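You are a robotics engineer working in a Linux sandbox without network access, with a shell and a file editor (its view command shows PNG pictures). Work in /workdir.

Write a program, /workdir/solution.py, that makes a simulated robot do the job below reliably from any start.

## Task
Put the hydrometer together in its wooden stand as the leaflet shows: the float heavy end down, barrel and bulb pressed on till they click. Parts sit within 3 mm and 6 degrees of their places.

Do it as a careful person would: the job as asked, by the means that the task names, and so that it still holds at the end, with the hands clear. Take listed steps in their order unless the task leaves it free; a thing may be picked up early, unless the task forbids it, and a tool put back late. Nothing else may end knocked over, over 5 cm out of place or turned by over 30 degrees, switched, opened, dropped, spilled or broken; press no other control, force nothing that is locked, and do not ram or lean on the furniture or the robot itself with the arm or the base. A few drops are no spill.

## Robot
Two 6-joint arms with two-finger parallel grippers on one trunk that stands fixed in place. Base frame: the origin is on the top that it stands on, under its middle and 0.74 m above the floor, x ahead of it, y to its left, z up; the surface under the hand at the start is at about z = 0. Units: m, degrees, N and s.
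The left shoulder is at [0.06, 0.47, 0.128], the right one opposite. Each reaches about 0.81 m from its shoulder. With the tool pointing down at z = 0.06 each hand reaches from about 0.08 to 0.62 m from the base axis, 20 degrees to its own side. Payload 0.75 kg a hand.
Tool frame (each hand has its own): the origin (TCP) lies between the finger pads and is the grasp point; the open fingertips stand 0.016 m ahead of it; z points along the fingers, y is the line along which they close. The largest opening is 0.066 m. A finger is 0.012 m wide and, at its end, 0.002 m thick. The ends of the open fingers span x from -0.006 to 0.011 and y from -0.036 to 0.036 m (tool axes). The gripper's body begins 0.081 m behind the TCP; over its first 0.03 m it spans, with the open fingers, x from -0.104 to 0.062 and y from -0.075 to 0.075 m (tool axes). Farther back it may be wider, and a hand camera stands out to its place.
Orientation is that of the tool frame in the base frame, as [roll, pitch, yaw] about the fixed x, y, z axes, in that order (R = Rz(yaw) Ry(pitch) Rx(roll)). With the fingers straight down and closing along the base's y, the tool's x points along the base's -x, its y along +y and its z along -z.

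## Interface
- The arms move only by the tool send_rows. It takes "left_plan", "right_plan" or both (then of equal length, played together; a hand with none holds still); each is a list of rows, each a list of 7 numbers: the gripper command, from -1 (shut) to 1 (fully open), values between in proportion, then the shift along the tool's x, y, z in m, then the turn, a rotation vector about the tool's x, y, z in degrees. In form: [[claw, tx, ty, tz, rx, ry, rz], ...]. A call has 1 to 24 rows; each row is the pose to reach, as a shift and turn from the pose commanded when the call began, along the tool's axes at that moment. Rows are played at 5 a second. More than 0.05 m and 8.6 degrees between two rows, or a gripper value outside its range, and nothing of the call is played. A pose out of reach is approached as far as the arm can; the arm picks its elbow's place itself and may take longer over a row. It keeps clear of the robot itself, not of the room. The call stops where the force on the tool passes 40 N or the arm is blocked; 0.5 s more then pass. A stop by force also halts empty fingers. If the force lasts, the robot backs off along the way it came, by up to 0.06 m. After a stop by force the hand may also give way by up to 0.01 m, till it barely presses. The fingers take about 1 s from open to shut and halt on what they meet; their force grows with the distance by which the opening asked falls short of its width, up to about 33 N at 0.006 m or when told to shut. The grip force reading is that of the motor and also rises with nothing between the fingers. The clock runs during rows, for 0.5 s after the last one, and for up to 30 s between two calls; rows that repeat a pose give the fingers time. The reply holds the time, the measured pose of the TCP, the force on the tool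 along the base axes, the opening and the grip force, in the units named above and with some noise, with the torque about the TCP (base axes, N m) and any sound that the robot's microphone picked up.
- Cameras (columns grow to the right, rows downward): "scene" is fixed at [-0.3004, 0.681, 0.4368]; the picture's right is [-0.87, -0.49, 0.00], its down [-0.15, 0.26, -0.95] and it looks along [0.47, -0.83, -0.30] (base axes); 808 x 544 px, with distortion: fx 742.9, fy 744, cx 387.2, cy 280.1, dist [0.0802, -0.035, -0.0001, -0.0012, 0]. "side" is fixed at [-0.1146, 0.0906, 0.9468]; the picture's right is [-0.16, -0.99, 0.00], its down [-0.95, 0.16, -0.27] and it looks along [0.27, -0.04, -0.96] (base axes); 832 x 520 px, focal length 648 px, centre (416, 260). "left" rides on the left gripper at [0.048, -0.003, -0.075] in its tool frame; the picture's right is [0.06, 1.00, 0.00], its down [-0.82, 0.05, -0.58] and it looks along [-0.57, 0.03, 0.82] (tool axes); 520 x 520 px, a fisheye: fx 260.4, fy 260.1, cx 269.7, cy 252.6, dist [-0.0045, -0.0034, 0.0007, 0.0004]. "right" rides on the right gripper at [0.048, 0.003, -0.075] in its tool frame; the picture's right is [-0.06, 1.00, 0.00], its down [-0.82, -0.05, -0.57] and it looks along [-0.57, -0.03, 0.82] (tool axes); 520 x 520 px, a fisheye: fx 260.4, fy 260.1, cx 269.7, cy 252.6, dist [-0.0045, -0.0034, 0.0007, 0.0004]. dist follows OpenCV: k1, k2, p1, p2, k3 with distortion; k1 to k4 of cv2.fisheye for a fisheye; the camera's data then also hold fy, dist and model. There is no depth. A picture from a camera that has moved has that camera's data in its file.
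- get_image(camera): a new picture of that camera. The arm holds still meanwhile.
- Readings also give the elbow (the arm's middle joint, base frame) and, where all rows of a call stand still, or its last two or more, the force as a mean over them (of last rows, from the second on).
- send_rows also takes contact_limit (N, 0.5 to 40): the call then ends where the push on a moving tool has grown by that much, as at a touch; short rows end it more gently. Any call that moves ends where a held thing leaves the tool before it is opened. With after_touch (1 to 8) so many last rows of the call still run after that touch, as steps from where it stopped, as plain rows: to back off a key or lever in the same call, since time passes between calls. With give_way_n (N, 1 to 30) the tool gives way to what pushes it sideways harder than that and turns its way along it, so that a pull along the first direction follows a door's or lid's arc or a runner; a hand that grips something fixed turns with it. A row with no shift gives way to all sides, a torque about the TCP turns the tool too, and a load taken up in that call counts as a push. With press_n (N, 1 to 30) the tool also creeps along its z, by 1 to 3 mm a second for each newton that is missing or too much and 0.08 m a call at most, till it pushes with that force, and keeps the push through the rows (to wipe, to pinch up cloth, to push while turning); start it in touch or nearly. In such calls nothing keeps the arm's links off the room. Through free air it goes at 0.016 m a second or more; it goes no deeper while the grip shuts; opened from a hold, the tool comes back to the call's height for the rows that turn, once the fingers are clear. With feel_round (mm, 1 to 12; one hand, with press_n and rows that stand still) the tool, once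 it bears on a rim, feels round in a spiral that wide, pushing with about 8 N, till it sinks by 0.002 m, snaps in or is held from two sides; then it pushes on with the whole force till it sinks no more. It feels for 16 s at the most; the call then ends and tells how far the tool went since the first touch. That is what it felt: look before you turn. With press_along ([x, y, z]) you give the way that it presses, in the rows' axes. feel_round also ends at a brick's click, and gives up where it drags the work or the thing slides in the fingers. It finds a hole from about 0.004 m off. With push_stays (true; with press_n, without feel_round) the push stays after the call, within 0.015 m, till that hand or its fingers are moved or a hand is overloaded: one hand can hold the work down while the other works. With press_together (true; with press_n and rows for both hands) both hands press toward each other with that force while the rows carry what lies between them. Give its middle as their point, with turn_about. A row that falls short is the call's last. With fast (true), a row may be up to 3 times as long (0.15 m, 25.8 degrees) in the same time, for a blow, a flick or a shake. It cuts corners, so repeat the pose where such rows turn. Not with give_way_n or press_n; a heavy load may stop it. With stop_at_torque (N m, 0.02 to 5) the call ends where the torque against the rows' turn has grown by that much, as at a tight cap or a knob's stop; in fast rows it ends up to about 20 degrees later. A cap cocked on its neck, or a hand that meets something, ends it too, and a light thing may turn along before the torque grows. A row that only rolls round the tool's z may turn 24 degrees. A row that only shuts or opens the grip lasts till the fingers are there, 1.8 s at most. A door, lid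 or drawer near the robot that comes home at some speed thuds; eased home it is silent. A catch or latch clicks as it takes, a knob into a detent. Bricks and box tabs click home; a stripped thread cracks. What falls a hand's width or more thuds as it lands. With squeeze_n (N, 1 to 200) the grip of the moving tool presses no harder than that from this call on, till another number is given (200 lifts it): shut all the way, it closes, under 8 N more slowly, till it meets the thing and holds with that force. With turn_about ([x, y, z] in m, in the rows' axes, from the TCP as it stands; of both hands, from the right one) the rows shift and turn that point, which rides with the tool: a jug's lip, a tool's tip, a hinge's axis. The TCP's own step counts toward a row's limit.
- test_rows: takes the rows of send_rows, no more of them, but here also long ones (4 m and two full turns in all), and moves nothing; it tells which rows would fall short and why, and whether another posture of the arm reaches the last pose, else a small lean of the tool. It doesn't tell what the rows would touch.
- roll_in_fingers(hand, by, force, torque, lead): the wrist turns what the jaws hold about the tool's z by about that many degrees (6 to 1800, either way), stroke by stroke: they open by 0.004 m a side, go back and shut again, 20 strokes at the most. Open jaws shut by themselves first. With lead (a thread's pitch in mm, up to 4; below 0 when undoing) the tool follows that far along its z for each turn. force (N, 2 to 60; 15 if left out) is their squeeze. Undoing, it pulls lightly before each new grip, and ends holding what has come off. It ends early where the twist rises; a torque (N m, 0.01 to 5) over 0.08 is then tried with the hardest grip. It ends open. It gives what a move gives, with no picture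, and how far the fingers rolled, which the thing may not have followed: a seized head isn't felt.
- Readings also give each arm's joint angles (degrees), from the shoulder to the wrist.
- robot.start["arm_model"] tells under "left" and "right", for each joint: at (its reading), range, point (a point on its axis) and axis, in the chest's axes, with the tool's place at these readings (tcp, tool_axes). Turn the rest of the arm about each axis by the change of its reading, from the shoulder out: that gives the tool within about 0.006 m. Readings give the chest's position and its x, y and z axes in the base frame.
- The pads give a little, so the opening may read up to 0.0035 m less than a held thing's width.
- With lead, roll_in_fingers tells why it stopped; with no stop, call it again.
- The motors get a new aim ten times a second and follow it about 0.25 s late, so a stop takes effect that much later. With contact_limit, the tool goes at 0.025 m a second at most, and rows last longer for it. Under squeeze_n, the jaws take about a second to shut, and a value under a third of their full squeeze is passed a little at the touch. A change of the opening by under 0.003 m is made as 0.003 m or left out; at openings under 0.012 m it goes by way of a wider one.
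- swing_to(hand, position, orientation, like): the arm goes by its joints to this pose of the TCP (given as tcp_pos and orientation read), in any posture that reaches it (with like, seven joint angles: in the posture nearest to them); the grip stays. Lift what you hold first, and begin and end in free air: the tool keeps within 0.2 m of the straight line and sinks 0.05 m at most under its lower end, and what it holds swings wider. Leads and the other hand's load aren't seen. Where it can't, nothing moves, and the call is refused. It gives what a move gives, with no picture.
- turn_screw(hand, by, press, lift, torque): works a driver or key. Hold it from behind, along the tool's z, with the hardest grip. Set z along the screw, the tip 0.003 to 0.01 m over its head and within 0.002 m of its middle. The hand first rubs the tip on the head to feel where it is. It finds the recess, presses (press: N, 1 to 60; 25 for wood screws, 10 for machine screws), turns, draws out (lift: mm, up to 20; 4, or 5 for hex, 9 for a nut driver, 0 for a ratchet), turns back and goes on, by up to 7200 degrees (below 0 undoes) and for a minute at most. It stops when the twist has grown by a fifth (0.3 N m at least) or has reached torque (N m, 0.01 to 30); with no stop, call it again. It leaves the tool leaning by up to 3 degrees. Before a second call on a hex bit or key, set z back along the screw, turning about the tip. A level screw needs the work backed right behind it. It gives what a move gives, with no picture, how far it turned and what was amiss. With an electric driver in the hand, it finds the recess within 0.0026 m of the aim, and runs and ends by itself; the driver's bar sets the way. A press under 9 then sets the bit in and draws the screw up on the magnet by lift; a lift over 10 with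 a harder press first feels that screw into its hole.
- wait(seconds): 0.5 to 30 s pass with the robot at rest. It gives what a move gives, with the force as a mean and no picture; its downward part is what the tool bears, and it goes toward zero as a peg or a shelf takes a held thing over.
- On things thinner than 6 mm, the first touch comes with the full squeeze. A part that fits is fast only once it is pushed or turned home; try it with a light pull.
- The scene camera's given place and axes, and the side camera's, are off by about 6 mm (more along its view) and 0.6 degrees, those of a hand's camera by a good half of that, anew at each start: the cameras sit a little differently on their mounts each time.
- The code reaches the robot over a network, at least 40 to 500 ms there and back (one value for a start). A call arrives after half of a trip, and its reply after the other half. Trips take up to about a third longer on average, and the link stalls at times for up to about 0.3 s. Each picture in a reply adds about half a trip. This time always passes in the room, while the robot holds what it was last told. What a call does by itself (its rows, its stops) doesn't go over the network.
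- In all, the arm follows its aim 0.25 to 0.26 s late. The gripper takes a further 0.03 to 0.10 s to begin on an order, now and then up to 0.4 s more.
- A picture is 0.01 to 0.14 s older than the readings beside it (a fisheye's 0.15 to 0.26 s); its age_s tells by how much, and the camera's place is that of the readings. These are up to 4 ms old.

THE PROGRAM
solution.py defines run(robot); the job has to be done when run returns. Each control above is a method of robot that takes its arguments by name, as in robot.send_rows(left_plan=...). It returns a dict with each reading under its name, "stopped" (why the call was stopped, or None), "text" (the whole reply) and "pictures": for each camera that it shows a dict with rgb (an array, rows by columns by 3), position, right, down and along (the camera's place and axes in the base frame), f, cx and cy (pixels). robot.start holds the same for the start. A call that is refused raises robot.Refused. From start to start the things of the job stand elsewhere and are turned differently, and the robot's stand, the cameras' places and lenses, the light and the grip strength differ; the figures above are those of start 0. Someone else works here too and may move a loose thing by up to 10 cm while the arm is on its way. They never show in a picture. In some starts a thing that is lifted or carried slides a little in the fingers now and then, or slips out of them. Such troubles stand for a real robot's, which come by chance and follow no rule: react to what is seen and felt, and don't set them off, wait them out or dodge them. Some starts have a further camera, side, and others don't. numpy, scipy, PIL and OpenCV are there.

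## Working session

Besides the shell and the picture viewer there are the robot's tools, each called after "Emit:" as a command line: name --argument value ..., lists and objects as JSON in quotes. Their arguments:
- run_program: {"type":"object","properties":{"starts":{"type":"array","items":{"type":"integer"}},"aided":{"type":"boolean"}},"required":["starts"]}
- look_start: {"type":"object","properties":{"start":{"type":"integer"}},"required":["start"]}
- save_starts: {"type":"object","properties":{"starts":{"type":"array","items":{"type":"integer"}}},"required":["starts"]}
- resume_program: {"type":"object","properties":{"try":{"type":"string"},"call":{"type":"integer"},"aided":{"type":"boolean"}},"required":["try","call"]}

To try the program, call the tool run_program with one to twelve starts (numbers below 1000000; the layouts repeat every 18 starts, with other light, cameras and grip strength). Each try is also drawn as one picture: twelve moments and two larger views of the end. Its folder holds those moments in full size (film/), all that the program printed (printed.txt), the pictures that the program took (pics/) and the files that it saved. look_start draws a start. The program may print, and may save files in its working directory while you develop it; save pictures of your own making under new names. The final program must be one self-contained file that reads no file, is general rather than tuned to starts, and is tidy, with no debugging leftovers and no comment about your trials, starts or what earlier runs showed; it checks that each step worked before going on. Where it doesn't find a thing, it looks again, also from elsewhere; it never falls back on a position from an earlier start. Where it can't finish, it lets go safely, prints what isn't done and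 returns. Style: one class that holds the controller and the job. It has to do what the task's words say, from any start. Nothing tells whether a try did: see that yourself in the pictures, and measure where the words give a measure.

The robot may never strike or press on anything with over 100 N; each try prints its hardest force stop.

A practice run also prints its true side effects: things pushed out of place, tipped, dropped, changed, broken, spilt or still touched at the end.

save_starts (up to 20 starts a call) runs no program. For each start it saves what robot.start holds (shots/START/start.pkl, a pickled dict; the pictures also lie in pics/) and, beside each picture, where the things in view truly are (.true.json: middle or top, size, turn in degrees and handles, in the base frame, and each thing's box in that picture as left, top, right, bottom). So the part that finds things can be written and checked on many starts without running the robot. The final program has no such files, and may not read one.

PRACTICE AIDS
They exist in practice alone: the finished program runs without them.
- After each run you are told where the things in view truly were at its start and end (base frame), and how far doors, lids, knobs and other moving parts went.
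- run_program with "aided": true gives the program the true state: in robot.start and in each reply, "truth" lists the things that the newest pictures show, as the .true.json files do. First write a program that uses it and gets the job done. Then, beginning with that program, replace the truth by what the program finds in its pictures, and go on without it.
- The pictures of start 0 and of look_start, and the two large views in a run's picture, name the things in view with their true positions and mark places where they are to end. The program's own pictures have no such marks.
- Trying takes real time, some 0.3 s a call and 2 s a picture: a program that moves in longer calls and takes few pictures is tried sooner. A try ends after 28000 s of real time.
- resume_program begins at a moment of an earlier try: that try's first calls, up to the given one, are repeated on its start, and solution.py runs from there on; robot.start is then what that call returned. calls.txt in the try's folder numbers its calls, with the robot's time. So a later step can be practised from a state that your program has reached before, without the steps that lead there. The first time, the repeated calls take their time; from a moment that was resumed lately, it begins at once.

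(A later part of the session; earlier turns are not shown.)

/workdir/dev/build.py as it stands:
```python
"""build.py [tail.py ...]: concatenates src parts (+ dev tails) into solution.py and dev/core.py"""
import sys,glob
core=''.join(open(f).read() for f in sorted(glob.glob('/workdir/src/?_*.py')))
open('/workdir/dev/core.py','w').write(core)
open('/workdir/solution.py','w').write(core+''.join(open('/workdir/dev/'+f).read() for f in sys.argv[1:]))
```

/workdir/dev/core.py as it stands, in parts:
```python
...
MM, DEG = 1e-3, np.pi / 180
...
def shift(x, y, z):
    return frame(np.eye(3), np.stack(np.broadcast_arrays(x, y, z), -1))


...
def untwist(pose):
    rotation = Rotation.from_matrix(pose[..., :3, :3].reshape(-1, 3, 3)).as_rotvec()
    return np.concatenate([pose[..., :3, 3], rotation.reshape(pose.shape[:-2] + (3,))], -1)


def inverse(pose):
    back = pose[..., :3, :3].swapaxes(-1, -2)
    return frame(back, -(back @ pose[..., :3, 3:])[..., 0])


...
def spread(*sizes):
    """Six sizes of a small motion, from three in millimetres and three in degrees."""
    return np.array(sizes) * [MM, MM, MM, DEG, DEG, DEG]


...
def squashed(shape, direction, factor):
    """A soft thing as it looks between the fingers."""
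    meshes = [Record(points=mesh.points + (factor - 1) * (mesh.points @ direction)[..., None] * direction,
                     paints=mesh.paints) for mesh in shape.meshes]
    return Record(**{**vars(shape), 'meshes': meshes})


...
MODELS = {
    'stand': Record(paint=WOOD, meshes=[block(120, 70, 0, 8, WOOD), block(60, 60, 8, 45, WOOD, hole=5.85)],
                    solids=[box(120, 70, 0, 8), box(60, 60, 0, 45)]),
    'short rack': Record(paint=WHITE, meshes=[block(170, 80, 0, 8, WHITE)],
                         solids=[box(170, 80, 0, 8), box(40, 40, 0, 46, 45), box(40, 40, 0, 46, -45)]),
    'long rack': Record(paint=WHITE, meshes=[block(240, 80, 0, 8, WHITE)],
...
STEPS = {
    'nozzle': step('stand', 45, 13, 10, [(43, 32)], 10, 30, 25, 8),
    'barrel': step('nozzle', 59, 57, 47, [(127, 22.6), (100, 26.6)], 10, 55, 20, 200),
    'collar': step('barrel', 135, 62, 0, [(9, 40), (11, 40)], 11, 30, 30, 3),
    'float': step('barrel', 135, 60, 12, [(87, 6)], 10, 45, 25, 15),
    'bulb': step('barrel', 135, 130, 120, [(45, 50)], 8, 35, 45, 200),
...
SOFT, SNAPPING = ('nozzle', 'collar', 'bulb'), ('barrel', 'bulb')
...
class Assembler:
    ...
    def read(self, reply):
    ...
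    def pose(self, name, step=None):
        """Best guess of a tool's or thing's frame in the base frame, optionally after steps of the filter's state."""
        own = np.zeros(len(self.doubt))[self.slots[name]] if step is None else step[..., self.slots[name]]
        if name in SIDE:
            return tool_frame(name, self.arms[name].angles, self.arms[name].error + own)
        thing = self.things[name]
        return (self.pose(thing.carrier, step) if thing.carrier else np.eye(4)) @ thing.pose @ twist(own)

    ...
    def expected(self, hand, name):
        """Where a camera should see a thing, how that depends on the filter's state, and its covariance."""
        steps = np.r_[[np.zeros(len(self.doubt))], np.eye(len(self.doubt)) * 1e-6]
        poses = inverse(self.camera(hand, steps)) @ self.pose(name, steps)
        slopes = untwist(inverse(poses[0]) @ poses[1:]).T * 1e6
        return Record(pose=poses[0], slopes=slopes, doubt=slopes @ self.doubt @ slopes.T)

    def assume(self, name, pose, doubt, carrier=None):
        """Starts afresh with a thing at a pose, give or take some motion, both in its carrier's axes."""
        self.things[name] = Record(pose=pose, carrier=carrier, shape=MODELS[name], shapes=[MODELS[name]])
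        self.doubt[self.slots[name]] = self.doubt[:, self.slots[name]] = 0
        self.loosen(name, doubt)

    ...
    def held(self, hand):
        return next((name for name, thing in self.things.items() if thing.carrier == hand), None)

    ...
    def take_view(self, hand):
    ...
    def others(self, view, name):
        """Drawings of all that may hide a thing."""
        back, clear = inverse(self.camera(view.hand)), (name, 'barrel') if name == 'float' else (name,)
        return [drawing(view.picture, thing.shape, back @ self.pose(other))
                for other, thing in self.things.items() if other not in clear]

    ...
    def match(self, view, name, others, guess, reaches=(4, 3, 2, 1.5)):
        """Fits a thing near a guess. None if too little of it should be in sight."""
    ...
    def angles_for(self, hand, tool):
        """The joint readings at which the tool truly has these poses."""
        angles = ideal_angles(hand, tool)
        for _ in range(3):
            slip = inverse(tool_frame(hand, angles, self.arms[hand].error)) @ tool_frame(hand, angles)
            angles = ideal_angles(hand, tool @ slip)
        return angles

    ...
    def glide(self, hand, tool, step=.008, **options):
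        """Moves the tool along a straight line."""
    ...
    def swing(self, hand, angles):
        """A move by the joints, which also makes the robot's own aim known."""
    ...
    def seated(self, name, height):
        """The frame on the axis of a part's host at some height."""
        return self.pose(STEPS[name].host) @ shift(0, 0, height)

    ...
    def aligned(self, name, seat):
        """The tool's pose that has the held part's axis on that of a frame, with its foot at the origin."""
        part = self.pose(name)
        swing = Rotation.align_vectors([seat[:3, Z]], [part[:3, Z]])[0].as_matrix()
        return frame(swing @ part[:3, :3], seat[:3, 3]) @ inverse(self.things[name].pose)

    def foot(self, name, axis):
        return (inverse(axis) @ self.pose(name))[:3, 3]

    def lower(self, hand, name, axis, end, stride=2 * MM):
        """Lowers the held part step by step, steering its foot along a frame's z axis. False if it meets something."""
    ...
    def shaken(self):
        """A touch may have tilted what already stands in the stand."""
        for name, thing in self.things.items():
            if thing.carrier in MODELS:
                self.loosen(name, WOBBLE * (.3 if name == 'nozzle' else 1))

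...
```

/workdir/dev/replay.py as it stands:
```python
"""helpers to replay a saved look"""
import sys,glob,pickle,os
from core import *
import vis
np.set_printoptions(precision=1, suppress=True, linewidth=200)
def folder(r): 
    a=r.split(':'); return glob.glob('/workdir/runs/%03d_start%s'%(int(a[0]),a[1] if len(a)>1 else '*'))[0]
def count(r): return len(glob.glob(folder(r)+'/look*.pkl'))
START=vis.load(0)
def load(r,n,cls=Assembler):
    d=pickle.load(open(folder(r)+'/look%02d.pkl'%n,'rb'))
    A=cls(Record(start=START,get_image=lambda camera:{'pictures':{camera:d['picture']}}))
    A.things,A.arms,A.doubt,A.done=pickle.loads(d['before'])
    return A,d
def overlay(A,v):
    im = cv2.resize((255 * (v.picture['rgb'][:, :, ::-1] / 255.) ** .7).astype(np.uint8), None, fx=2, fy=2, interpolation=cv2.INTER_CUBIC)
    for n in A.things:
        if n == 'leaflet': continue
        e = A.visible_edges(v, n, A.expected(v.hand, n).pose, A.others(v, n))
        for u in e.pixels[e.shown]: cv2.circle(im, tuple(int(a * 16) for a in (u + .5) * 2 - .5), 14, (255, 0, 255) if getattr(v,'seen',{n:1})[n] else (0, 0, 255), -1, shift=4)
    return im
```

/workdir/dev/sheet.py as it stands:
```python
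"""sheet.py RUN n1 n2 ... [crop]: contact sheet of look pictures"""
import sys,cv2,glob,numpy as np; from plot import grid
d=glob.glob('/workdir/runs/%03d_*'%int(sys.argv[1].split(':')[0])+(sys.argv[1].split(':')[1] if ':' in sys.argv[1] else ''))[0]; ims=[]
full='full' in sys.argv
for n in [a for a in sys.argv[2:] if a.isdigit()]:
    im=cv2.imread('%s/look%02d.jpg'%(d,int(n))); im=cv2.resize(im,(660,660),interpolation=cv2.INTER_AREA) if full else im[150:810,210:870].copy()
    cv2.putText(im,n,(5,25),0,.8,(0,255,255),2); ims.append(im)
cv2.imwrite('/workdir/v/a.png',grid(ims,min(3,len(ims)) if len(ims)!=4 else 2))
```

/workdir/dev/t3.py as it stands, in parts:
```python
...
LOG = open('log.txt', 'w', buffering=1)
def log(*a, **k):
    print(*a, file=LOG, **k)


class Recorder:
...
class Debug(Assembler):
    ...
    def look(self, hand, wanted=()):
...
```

```bash
cd /workdir/dev && python sheet.py 21:9 27 28 29 31 32 39 40 42 49; grep -n "col" ../runs/021_start0/log.txt | tail -32 | head -16 | cut -c1-170; tail -50 ../runs/021_start0/log.txt | cut -c1-170
```

```text
7:  L6 c19 r sta+ lr+ sr+ noz+0.96/0 col+0.98/0 bul+0.98/0
11:    L8 c28 r sta+ lr+ sr+ noz+0.99/0 col+0.95/1 flo+0.21/0 bul+0.96/0
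14:  L9 c34 l sta+ lr+ noz+0.92/0 col+0.97/1
15:  L10 c36 l sta+ lr+ noz+0.88/0 col+0.98/0
17:  L12 c46 l lr+ noz+0.67/1 col+0.97/0 err [ 3.5  2.9 -0.2] tilt 0.5/0.0
35:    L16 c72 l sta+ lr+ noz+0.87/0 col+0.89/0 flo+0.70/0 bul+0.95/0
38:  L17 c76 l sta+ lr+ sr+ noz+0.97/0 bar+0.86/1 col+0.92/0
41:  L20 c85 l sta+ lr+ sr+ noz+0.98/0 bar+0.68/3 col+0.93/0 err [-5.8  4.5  1.1] tilt 4.0/2.0 htilt 0.2/0.0
309:  L63 c372 l sta+ lr+ noz+0.91/0 bar+0.73/0 col+0.93/0 flo-0.35/0 bul+0.97/0 err [-2.1 -1.6  0.1] tilt 0.6/3.0 htilt 0.4/0.0
406:    L78 c476 l sta+ lr+ noz+0.90/0 bar+0.71/0 col+0.99/0 flo-0.46/0 bul+0.97/0 err [-1.4 -1.6  0.6] tilt 0.5/3.0 htilt 0.5/0.0
449:  L84 c521 l sta+ lr+ noz+0.93/0 bar+0.64/0 col+0.96/0 flo-0.36/0 bul+0.96/0 err [-2.6 -2.3  0.2] tilt 0.4/4.0 htilt 0.3/0.0
497:    L91 c570 l sta+ lr+ noz+0.97/0 bar+0.92/0 col+0.93/0 flo+0.84/0 bul+0.98/0
498:> pick collar c570 t701
499:  grip collar () right c3.7 lean 35 az 145 open 60 at [  56.  -168.9    0.9]
500:  L92 c576 r col+0.98/2
501:  L93 c578 r col+0.99/0
    . foot [-0.9 -1.9 -0.1] F [0.2 0.1 3.5]
    . foot [ 0.5 -0.2  0.1] F [0.7 2.3 6.7]
    . foot [ 1.5  0.1 -0.1] F [1.6 3.8 9.4]
    L118 c720 r sr+ bar+0.96/0 flo+0.67/0 bul+0.75/0 err [0.4 0.3 0.7] tilt 0.3/1.0 htilt 0.2/1.0
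    . foot [-0.1  0.2 15.6] F [ 0.1  1.1 -1. ]
    . foot [ 1.1  0.2 16.7] F [ 1.6  1.4 -0.4]
    . foot [ 1.9  0.3 17.7] F [2.1 2.6 0.5]
    . foot [ 1.8 -0.1 15.4] F [1.7 4.9 2.5]
    . foot [ 1.1  0.8 12.9] F [2.4 6.1 1.8]
    . foot [ 0.7  0.7 11.3] F [1.6 5.6 3. ]
    . foot [ 0.4  0.6 10.1] F [2.4 6.  1.9]
    . foot [0.6 1.  9.2] F [2.1 4.7 2.2]
    . foot [1.  1.4 9.3] F [1.9 3.3 1.8]
    . foot [0.9 1.3 8.6] F [1.  1.9 2.3]
    . foot [ 0.7 -0.1  6.6] F [1.2 2.7 2.4]
    . foot [ 0.4 -0.2  5.1] F [1.2 2.  2.9]
    . foot [ 0.9 -0.7  4.5] F [2.  1.2 3.3]
    L119 c734 r sr+ bar+0.97/0 flo+0.72/1 bul+0.76/0 err [-0.  -0.1  0.2] tilt 1.5/3.0 htilt 0.3/1.0
    . foot [-0.2 -0.7  0.9] F [1.6 2.6 2.7]
    . foot [1.  0.4 1. ] F [ 0.1 -1.   2.3]
    . foot [1.6 0.5 0.6] F [1.8 1.2 4.4]
    . foot [2.  0.8 0.6] F [0.6 0.7 5.4]
    . foot [2.9 0.7 0.6] F [0.9 3.8 8.6]
    L120 c741 r sr+ bar+0.96/0 flo+0.59/0 bul+0.74/0 err [0.3 0.5 0.7] tilt 0.6/1.0 htilt 0.3/0.0
    . foot [ 0.7 -0.3 13.1] F [-0.1  1.   0.3]
    . foot [ 1.1 -0.4 12.4] F [0.9 2.3 2.7]
    . foot [ 0.2 -0.3  9.3] F [0.7 3.8 1.8]
    . foot [-0.5  0.3  6.5] F [1.6 3.6 1.6]
    . foot [-0.4  1.1  6.7] F [0.3 2.2 2.2]
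    . foot [-0.7  1.   5.9] F [0.4 4.3 3. ]
    . foot [ 0.2 -0.4  6. ] F [0.9 1.1 3. ]
    . foot [ 0.4 -1.3  3.9] F [1.  0.2 3.7]
    L121 c750 r sr+ bar+0.96/0 flo+0.67/1 bul+0.74/0 err [0.9 0.5 0.7] tilt 0.6/1.0 htilt 0.3/0.0
    . foot [-0.8 -0.7 -0.8] F [0.6 2.2 3.5]
    . foot [-0.6 -0.4 -0.7] F [0.8 0.9 2.8]
    . foot [-0.  -0.4 -2. ] F [0.8 0.8 2.7]
    . foot [-0.1  0.4 -4. ] F [0.5 0.7 4.7]
    . foot [-0.1  0.7 -6. ] F [0.8 1.8 2.7]
  > press right bulb c755 t954
    . tool [184.2  20.8 239.7] foot [ 1.3  2.  10.5] F [0.5 0.5 1.5] w 48.0
    . tool [184.7  20.9 239.6] foot [ 1.8  1.5 10.3] F [-0.1  1.1  2.4] w 48.0
    . tool [185.2  19.5 233.5] foot [-0.1  0.5  4.2] F [0.4 1.3 2.7] w 48.0
    . tool [185.5  19.2 230.4] foot [-0.7  0.   1. ] F [-0.3 -0.5  5.7] w 48.0
    . tool [185.8  19.4 230.1] foot [-0.3 -0.3  0.8] F [0.9 0.  9.2] w 48.0
  !! call 761 t 962.9 None [('heard', 'snap')]
    . tool [185.9  19.9 229. ] foot [ 0.2 -0.3 -0.4] F [ 0.5 -1.  13.3] w 48.0
    . tool [185.9  19.7 229.1] foot [-0.1 -0.5 -0.3] F [-0.7 -1.8 -3.6] w 48.0
  > confirm right bulb c764 t968
    L122 c765 r sr+ bar+0.95/0 flo+0.73/2 bul+0.89/1
END calls 767 time 974.7 looks 122 cpu 55 ['nozzle', 'barrel', 'collar', 'float', 'bulb']
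```

View /workdir/v/a.png

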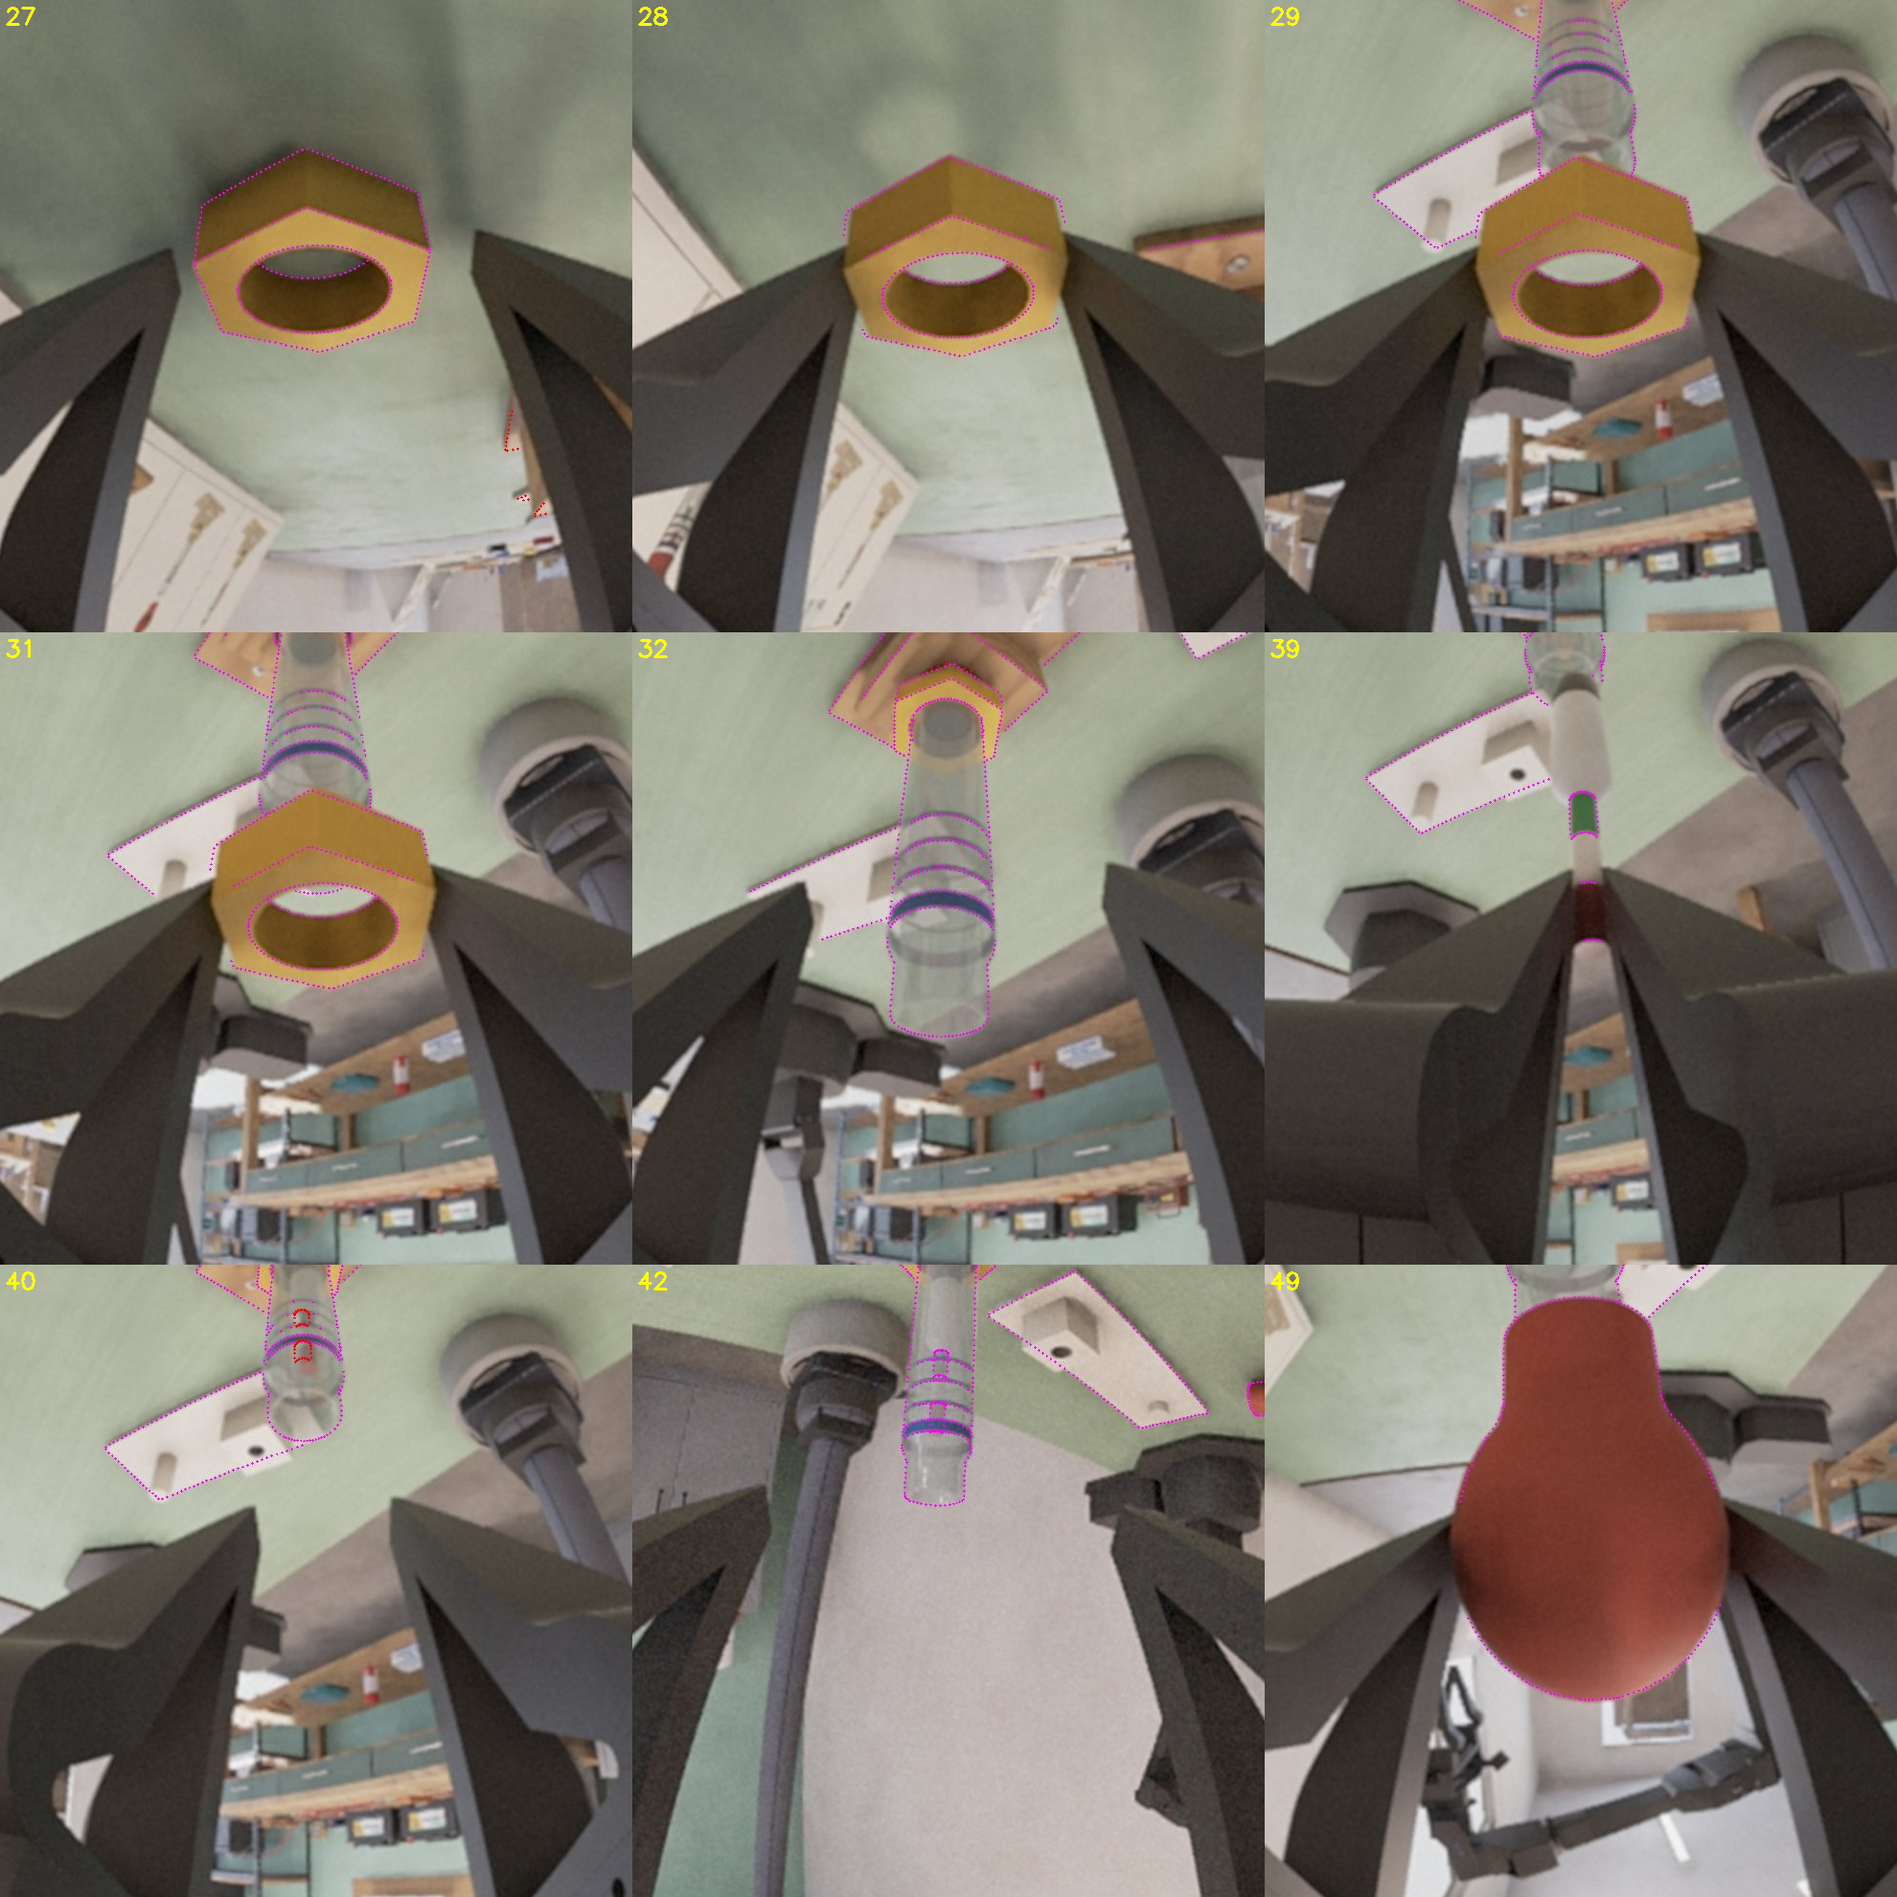

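```bash
cd /workdir/dev && python - <<'EOF'
from replay import *
for r in ('21:9','21:0'):
  first={}
  for n in range(1,count(r)+1):
    A,d=load(r,n); h=A.held(d['hand'])
    if h in SOFT:
        first.setdefault(h,[A.things[h].pose,0]); first[h][1]+=1
        if first[h][1]>4: continue
        P=first[h][0]; v=A.take_view(d['hand']); out=[]
        W=STEPS[h].grips[0,1]; op=A.arms[d['hand']].opening
        for w in np.arange(op/MM-2,W/MM+1.1,1):
          for grow in (0,):
            A.assume(h,P,spread(1.5,1,1.5,1,3,1),d['hand']); A.things[h].shape=squashed(MODELS[h],P[Y,:3],w*MM/W)
            g=A.expected(d['hand'],h); f=A.match(v,h,A.others(v,h),g)
            out.append('%.0f:%.2f(%.1f)'%(w,f.support,(untwist(inverse(g.pose)@f.pose)[:3]@P[:3,:3].T)[2]/MM))
        print(r,n,h,'open %.1f'%(op/MM),' '.join(out))
EOF
```

```text
21:9 12 nozzle open 25.4 23:0.50(-0.3) 24:0.59(-0.3) 25:0.77(-0.3) 26:0.82(-0.6) 27:0.70(-0.6) 28:0.57(-0.6) 29:0.48(-0.5) 30:0.43(-0.5) 31:0.43(-0.5) 32:0.42(-0.6)
21:9 13 nozzle open 25.4 23:0.39(-0.5) 24:0.53(-0.2) 25:0.73(0.1) 26:0.82(-0.0) 27:0.68(0.3) 28:0.50(0.6) 29:0.37(0.6) 30:0.31(0.3) 31:0.26(-0.0) 32:0.30(-0.0)
21:9 14 nozzle open 25.4 23:0.36(-0.4) 24:0.53(-0.1) 25:0.76(0.1) 26:0.84(-0.2) 27:0.69(0.1) 28:0.53(0.2) 29:0.38(-0.1) 30:0.32(0.1) 31:0.29(-0.0) 32:0.26(-0.2)
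21:9 15 nozzle open 25.4 23:0.46(-1.3) 24:0.63(-1.0) 25:0.92(-1.5) 26:0.85(-0.9) 27:0.69(-0.5) 28:0.57(-0.1) 29:0.48(0.2) 30:0.48(0.1) 31:0.43(0.6) 32:0.39(0.9)
21:9 28 collar open 38.9 37:0.97(-0.1) 38:0.96(1.0) 39:0.87(1.8) 40:0.78(1.8) 41:0.72(2.0)
21:9 29 collar open 38.9 37:0.77(0.1) 38:0.76(1.2) 39:0.67(2.2) 40:0.60(2.7) 41:0.55(2.4)
21:9 30 collar open 38.9 37:0.76(-0.0) 38:0.75(1.2) 39:0.67(2.0) 40:0.61(2.5) 41:0.54(2.4)
21:9 31 collar open 38.9 37:0.77(0.0) 38:0.76(1.2) 39:0.68(2.0) 40:0.61(2.5) 41:0.55(2.7)
21:9 46 bulb open 39.7 38:0.41(0.2) 39:0.42(0.0) 40:0.59(0.0) 41:0.77(-0.4) 42:0.81(0.3) 43:0.56(-0.5) 44:0.41(-0.4) 45:0.46(-0.6) 46:0.19(0.4) 47:0.41(-1.6) 48:0.17(2.5) 49:0.36(-2.2) 50:0.40(-2.2) 51:0.37(-2.5)
21:9 47 bulb open 47.5 46:0.41(-0.1) 46:0.44(-0.0) 48:0.59(-0.1) 48:0.68(-0.7) 50:0.70(-0.3) 50:0.77(-0.1)
21:9 48 bulb open 48.1 46:0.40(-0.1) 47:0.45(-0.1) 48:0.62(-0.4) 49:0.71(-0.6) 50:0.80(0.0) 51:0.65(-0.4)
21:9 49 bulb open 48.1 46:0.38(-0.1) 47:0.44(-0.1) 48:0.62(-0.4) 49:0.71(-0.7) 50:0.79(0.1) 51:0.67(-0.4)
21:0 12 nozzle open 25.4 23:0.36(0.2) 24:0.43(0.2) 25:0.58(0.1) 26:0.67(0.2) 27:0.56(0.4) 28:0.46(0.6) 29:0.49(0.6) 30:0.45(0.6) 31:0.40(0.5) 32:0.34(0.5)
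21:0 13 nozzle open 25.4 23:0.40(-0.5) 24:0.51(-0.5) 25:0.72(-0.5) 26:0.84(-0.5) 27:0.71(-0.1) 28:0.54(0.1) 29:0.48(-0.3) 30:0.39(-0.1) 31:0.34(-0.0) 32:0.33(-0.1)
21:0 14 nozzle open 25.4 23:0.39(-0.7) 24:0.51(-0.5) 25:0.72(-0.5) 26:0.85(-0.6) 27:0.72(-0.2) 28:0.54(-0.2) 29:0.45(-0.5) 30:0.39(-0.2) 31:0.36(-0.1) 32:0.36(-0.1)
21:0 15 nozzle open 25.4 23:0.43(-0.8) 24:0.58(-0.9) 25:0.88(-1.5) 26:0.90(-1.2) 27:0.72(-0.6) 28:0.60(-0.2) 29:0.56(-0.1) 30:0.49(0.4) 31:0.43(0.7) 32:0.40(0.8)
21:0 95 collar open 39.6 38:0.88(-0.6) 39:0.83(0.7) 40:0.73(1.5) 41:0.67(1.8)
21:0 96 collar open 39.6 38:0.90(-0.5) 39:0.86(0.7) 40:0.74(2.0) 41:0.69(1.7)
21:0 97 collar open 39.6 38:0.90(-0.5) 39:0.86(0.7) 40:0.75(2.1) 41:0.70(1.5)
21:0 98 collar open 39.6 38:0.89(-0.6) 39:0.85(0.7) 40:0.74(2.1) 41:0.70(1.2)
21:0 111 bulb open 39.8 38:0.37(-0.3) 39:0.41(-1.0) 40:0.53(-0.9) 41:0.71(-0.9) 42:0.82(-0.2) 43:0.67(-0.8) 44:0.54(-1.7) 45:0.45(-1.7) 46:0.44(-1.6) 47:0.23(-0.5) 48:0.18(0.0) 49:0.41(-2.3) 50:0.39(-2.5) 51:0.38(-2.8)
21:0 112 bulb open 47.3 45:0.33(-1.3) 46:0.39(-1.5) 47:0.51(-0.8) 48:0.62(-1.2) 49:0.67(-0.7) 50:0.80(-0.3)
21:0 113 bulb open 48.0 46:0.36(-0.9) 47:0.44(-0.8) 48:0.56(-1.0) 49:0.67(-1.2) 50:0.70(-0.4) 51:0.73(-0.6)
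21:0 114 bulb open 48.0 46:0.36(-1.0) 47:0.45(-0.8) 48:0.57(-1.0) 49:0.68(-1.2) 50:0.72(-0.5) 51:0.71(-0.7)
```

```bash
cd /workdir && head -5 runs/021_start9/calls.txt | cut -c1-150; sed -n '242,246p' runs/021_start9/calls.txt | cut -c1-150
cat > dev/t4.py <<'EOF'


def restore(robot, folder, n):
    d = pickle.load(open('/workdir/runs/%s/look%02d.pkl' % (folder, n), 'rb'))
    start = robot.start
    R = Recorder(robot); R.start = pickle.load(open('/workdir/shots/0/start.pkl', 'rb'))
    A = Debug(R); A.things, A.arms, A.doubt, A.done = pickle.loads(d['before'])
    return A, d['hand']
EOF
cat > dev/t5.py <<'EOF'


def run(robot):
    A, hand = restore(robot, '021_start9', 49); R = A.robot; name = 'bulb'; arm = A.arms[hand]; task = STEPS[name]
    try:
        for offset in [(1.5, 0), (0, 1.5), (-1.5, 0), (0, -1.5)]:
            A.look(hand)
            axis = A.seated(name, 0) @ shift(offset[0] * MM, offset[1] * MM, 0)
            A.in_enter = True
            A.lower(hand, name, axis, task.entry + 1.5 * MM)
            A.in_enter = False
            down = -(inverse(A.pose(hand)) @ A.seated(name, 0))[:3, Z]
            r = R.send_rows(**{hand + '_plan': [[arm.claw, 0, 0, 0, 0, 0, 0]] * 3}, press_n=8, feel_round=3, press_along=down.tolist())
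            A.read(r); log(r['text'][:900])
            log('foot', A.foot(name, A.seated(name, task.entry)) / MM, arm.force)
            arm.aim = arm.angles + arm.sag
            A.shaken(); A.look(hand)
            log('foot', A.foot(name, A.seated(name, task.entry)) / MM, arm.force)
            if 'snap' in A.heard: break
            A.swing(hand, A.angles_for(hand, shift(0, 0, .035) @ A.pose(hand))); A.shaken(); A.look(hand)
            A.glide(hand, A.aligned(name, A.seated(name, task.entry + 10 * MM)))
    except Exception:
        traceback.print_exc(file=LOG)
EOF
python dev/build.py t3.py t4.py t5.py
```

```text
1 2.5 s send_rows
2 4.9 s send_rows
3 5.9 s swing_to
4 7.3 s send_rows
5 9.2 s send_rows
242 367.5 s send_rows
243 368.5 s send_rows
244 368.7 s get_image
245 370.2 s send_rows
246 371.3 s send_rows
```

Emit:
resume_program --try "021_start9" --call 243 --aided true

```text
start 9: the program ran to its end; ended at 459 s after 27 calls; force stops 0; side effects: hy bulb is still touched; picture: runs/022_start9/film.png
truly, at the start (base frame, m): rubber nozzle middle [0.094, -0.006, 0.03], turned 114.0 degrees; yellow collar middle [0.258, -0.086, 0.007], turned 165.0 degrees; striped float middle [0.128, -0.109, 0.056], turned -98.0 degrees; clear barrel middle [0.146, 0.241, 0.076], turned -115.0 degrees; red rubber bulb middle [0.232, -0.3, 0.023], turned -174.0 degrees; leaflet middle [0.445, 0.012, 0.133], turned -100.0 degrees; drying rack middle [0.127, 0.2, 0.025], turned -115.0 degrees; long drying rack middle [0.116, -0.193, 0.02], turned -98.0 degrees
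truly, at the end (base frame, m): rubber nozzle middle [0.181, 0.02, 0.04], turned 173.0 degrees; yellow collar middle [0.18, 0.022, 0.064], turned -149.0 degrees; striped float middle [0.178, 0.02, 0.117], turned -120.0 degrees; clear barrel middle [0.18, 0.021, 0.125], turned 0.0 degrees; red rubber bulb middle [0.179, 0.018, 0.228], turned -90.0 degrees; drying rack middle [0.126, 0.2, 0.025], turned -115.0 degrees; leaflet middle [0.445, 0.012, 0.133], turned -100.0 degrees; long drying rack middle [0.116, -0.194, 0.02], turned -98.0 degrees
```

```bash
cd /workdir; cut -c1-400 runs/022_start9/log.txt
```

```text
L1 c1 r sr+ bar+0.94/0 flo-0.42/1 bul+0.76/0 err [-0.2 -0.   1.3] tilt 0.8/1.0 htilt 0.7/0.0
. foot [1.9 0.4 0.8] F [0.3 0.2 2.8]
  !! call 3 t 387.9 None [('the right tool went since the first touch', [0.0003, 0.0031, -0.0009])]
time: 387.9
left_tcp_pos: [0.3252, 0.429, 0.3038]
left_orientation: [-179.7, 0.4, 180.0]
left_contact_force: [0.9, 0.0, -0.5]
left_mean force: [0.81, -0.23, 0.18]
left_ft_torque: [-0.02, 0.03, -0.05]
left_width: 0.0659
left_finger_force: 0.0
left_joint angles: [8.7, -15.9, 0.0, 92.2, 0.3, 103.2, 8.7]
left_elbow: [0.0361, 0.474, 0.433]
right_tcp_pos: [0.1789, 0.0202, 0.234]
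right_orientation: [178.5, 51.9, -91.5]
right_contact_force: [-1.1, -3.4, 10.9]
right_mean force: [0.49, 0.42, 9.78]
right_ft_torque: [-0.09, 0.01, 0.11]
right_width: 0.0481
right_finger_force: 33.6
right_joint angles: [70.2, 0.5, 0.0, 103.0, 32.5, 30.5, -40.5]
right_elbow: [0.0809, -0.411, 0.4269]
right joints allow a turn about the tool's z of: [210.0, -130.0]
the right tool went since the first touch: [0.0003, 0.0031, -0.0009]
chest position: [0.0001, 0.0001, 0.1278]
chest axes: [[1.0, 0.0, 0.0001], [0.0, 1.0, 0.0],
foot [ 7.1 -3.1 -0.8] [-1.1 -3.4 10.9]
L2 c4 r sr+ bar+0.93/1 flo-0.19/0 bul+0.71/0 err [-0.  -0.1  0.2] tilt 2.3/2.0 htilt 0.8/1.0
foot [ 3.2  1.5 -0.3] [-1.1 -3.4 10.9]
L3 c6 r sr+ bar+0.91/0 flo-0.46/0 bul+0.72/0 err [-0.3  1.   1. ] tilt 4.1/4.0 htilt 0.4/0.0
L4 c8 r sr+ bar+0.95/0 flo-0.21/0 bul+0.73/0 err [0.4 0.4 0.7] tilt 1.0/1.0 htilt 0.5/0.0
  !! call 9 t 409.9 None [('the right tool went since the first touch', [0.0012, -0.0031, -0.0004])]
time: 409.9
left_tcp_pos: [0.3248, 0.4289, 0.3041]
left_orientation: [-179.7, 0.4, 180.0]
left_contact_force: [0.1, -0.4, 1.0]
left_mean force: [0.43, -0.13, 0.11]
left_ft_torque: [-0.01, -0.02, 0.01]
left_width: 0.0659
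left_finger_force: 0.1
left_joint angles: [8.6, -15.9, 0.0, 92.2, 0.3, 103.2, 8.7]
left_elbow: [0.0348, 0.474, 0.4328]
right_tcp_pos: [0.1806, 0.0121, 0.2336]
right_orientation: [177.1, 56.2, -92.5]
right_contact_force: [1.8, 4.2, 9.4]
right_mean force: [0.65, 0.57, 9.46]
right_ft_torque: [0.03, 0.09, 0.12]
right_width: 0.0481
right_finger_force: 32.9
right_joint angles: [68.7, -1.6, 0.0, 108.0, 44.9, 26.5, -52.6]
right_elbow: [0.0788, -0.4221, 0.43]
right joints allow a turn about the tool's z of: [220.0, -120.0]
the right tool went since the first touch: [0.0012, -0.0031, -0.0004]
chest position: [0.0001, 0.0001, 0.1278]
chest axes: [[1.0, 0.0, 0.0001], [0.0, 1.0, 0.0],
foot [-1.7 -1.  -1. ] [1.8 4.2 9.4]
L5 c10 r sr+ bar+0.94/1 flo-0.37/0 bul+0.64/1 err [-0.   0.5  0.5] tilt 1.9/2.0 htilt 1.8/1.0
foot [ 1.   2.2 -0. ] [1.8 4.2 9.4]
L6 c12 r sr+ bar+0.94/1 flo-0.34/0 bul+0.68/0 err [-0.6  0.3  0.5] tilt 0.6/1.0 htilt 0.6/0.0
L7 c14 r sr+ bar+0.96/1 flo-0.39/0 bul+0.68/0 err [0.  0.7 0.5] tilt 0.7/1.0 htilt 0.8/0.0
  !! call 15 t 431.2 None [('the right tool went since the first touch', [0.0014, -0.0022, -0.0005])]
time: 431.2
left_tcp_pos: [0.3248, 0.4289, 0.3042]
left_orientation: [-179.7, 0.5, -179.9]
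left_contact_force: [0.3, -0.3, 0.6]
left_mean force: [0.16, -0.08, 0.0]
left_ft_torque: [-0.03, -0.02, -0.05]
left_width: 0.0659
left_finger_force: 0.1
left_joint angles: [8.6, -15.9, 0.0, 92.2, 0.3, 103.2, 8.7]
left_elbow: [0.0348, 0.474, 0.4328]
right_tcp_pos: [0.1802, 0.0143, 0.2335]
right_orientation: [176.7, 55.6, -94.2]
right_contact_force: [1.9, 4.9, 11.4]
right_mean force: [0.77, 0.08, 9.77]
right_ft_torque: [-0.07, 0.12, 0.11]
right_width: 0.0481
right_finger_force: 32.7
right_joint angles: [69.4, -1.3, 0.0, 107.4, 41.3, 25.9, -47.9]
right_elbow: [0.0791, -0.4209, 0.429]
right joints allow a turn about the tool's z of: [220.0, -120.0]
the right tool went since the first touch: [0.0014, -0.0022, -0.0005]
chest position: [0.0001, 0.0001, 0.1278]
chest axes: [[1.0, 0.0, 0.0001], [0.0, 1.0, 0
foot [ 0.1 -0.9 -1.4] [ 1.9  4.9 11.4]
L8 c16 r sr+ bar+0.96/0 flo-0.39/0 bul+0.66/0 err [-0.1  1.  -0.1] tilt 0.9/1.0 htilt 1.4/1.0
foot [ 1.6  1.8 -0.7] [ 1.9  4.9 11.4]
L9 c18 r sr+ bar+0.97/0 flo+0.56/0 bul+0.68/0 err [-0.5  0.5 -0.2] tilt 1.4/1.0 htilt 0.9/0.0
L10 c20 r sr+ bar+0.95/0 flo-0.37/1 bul+0.67/0 err [ 0.1  0.4 -0.2] tilt 0.5/1.0 htilt 1.0/0.0
. foot [-2.9 -0.4  2.1] F [-1.3 -3.3 -0.6]
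. foot [-1.7 -1.5 -0.6] F [-2.  -4.6 -0.8]
  !! call 23 t 455.2 None [('the right tool went since the first touch', [0.0014, -0.0029, -0.001])]
time: 455.2
left_tcp_pos: [0.3247, 0.429, 0.3042]
left_orientation: [-179.7, 0.5, -179.9]
left_contact_force: [-0.2, 0.7, -0.4]
left_mean force: [0.13, 0.04, 0.0]
left_ft_torque: [0.0, -0.02, -0.01]
left_width: 0.0659
left_finger_force: 0.0
left_joint angles: [8.6, -16.0, 0.0, 92.2, 0.3, 103.2, 8.7]
left_elbow: [0.0348, 0.474, 0.4328]
right_tcp_pos: [0.1849, 0.0141, 0.2331]
right_orientation: [174.9, 57.3, -96.5]
right_contact_force: [1.9, 3.1, 10.5]
right_mean force: [0.24, 0.26, 9.45]
right_ft_torque: [0.02, 0.32, 0.17]
right_width: 0.0481
right_finger_force: 33.1
right_joint angles: [68.7, -1.3, 0.0, 108.5, 46.7, 24.3, -52.5]
right_elbow: [0.0789, -0.421, 0.4289]
right joints allow a turn about the tool's z of: [230.0, -120.0]
the right tool went since the first touch: [0.0014, -0.0029, -0.001]
chest position: [0.0001, 0.0001, 0.1278]
chest axes: [[1.0, 0.0, 0.0001], [0.0, 1.0, 0.0], 
foot [-0.2 -5.4 -1.6] [ 1.9  3.1 10.5]
L11 c24 r sr+ bar+0.93/0 flo-0.31/1 bul+0.77/0 err [-0.7  0.2  0.5] tilt 1.2/1.0 htilt 1.9/1.0
foot [ 0.1 -3.3 -0. ] [ 1.9  3.1 10.5]
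L12 c26 r sr+ bar+0.95/1 flo-0.33/0 bul+0.78/0 err [ 0.3 -0.3  0.2] tilt 2.8/2.0 htilt 1.2/0.0
```

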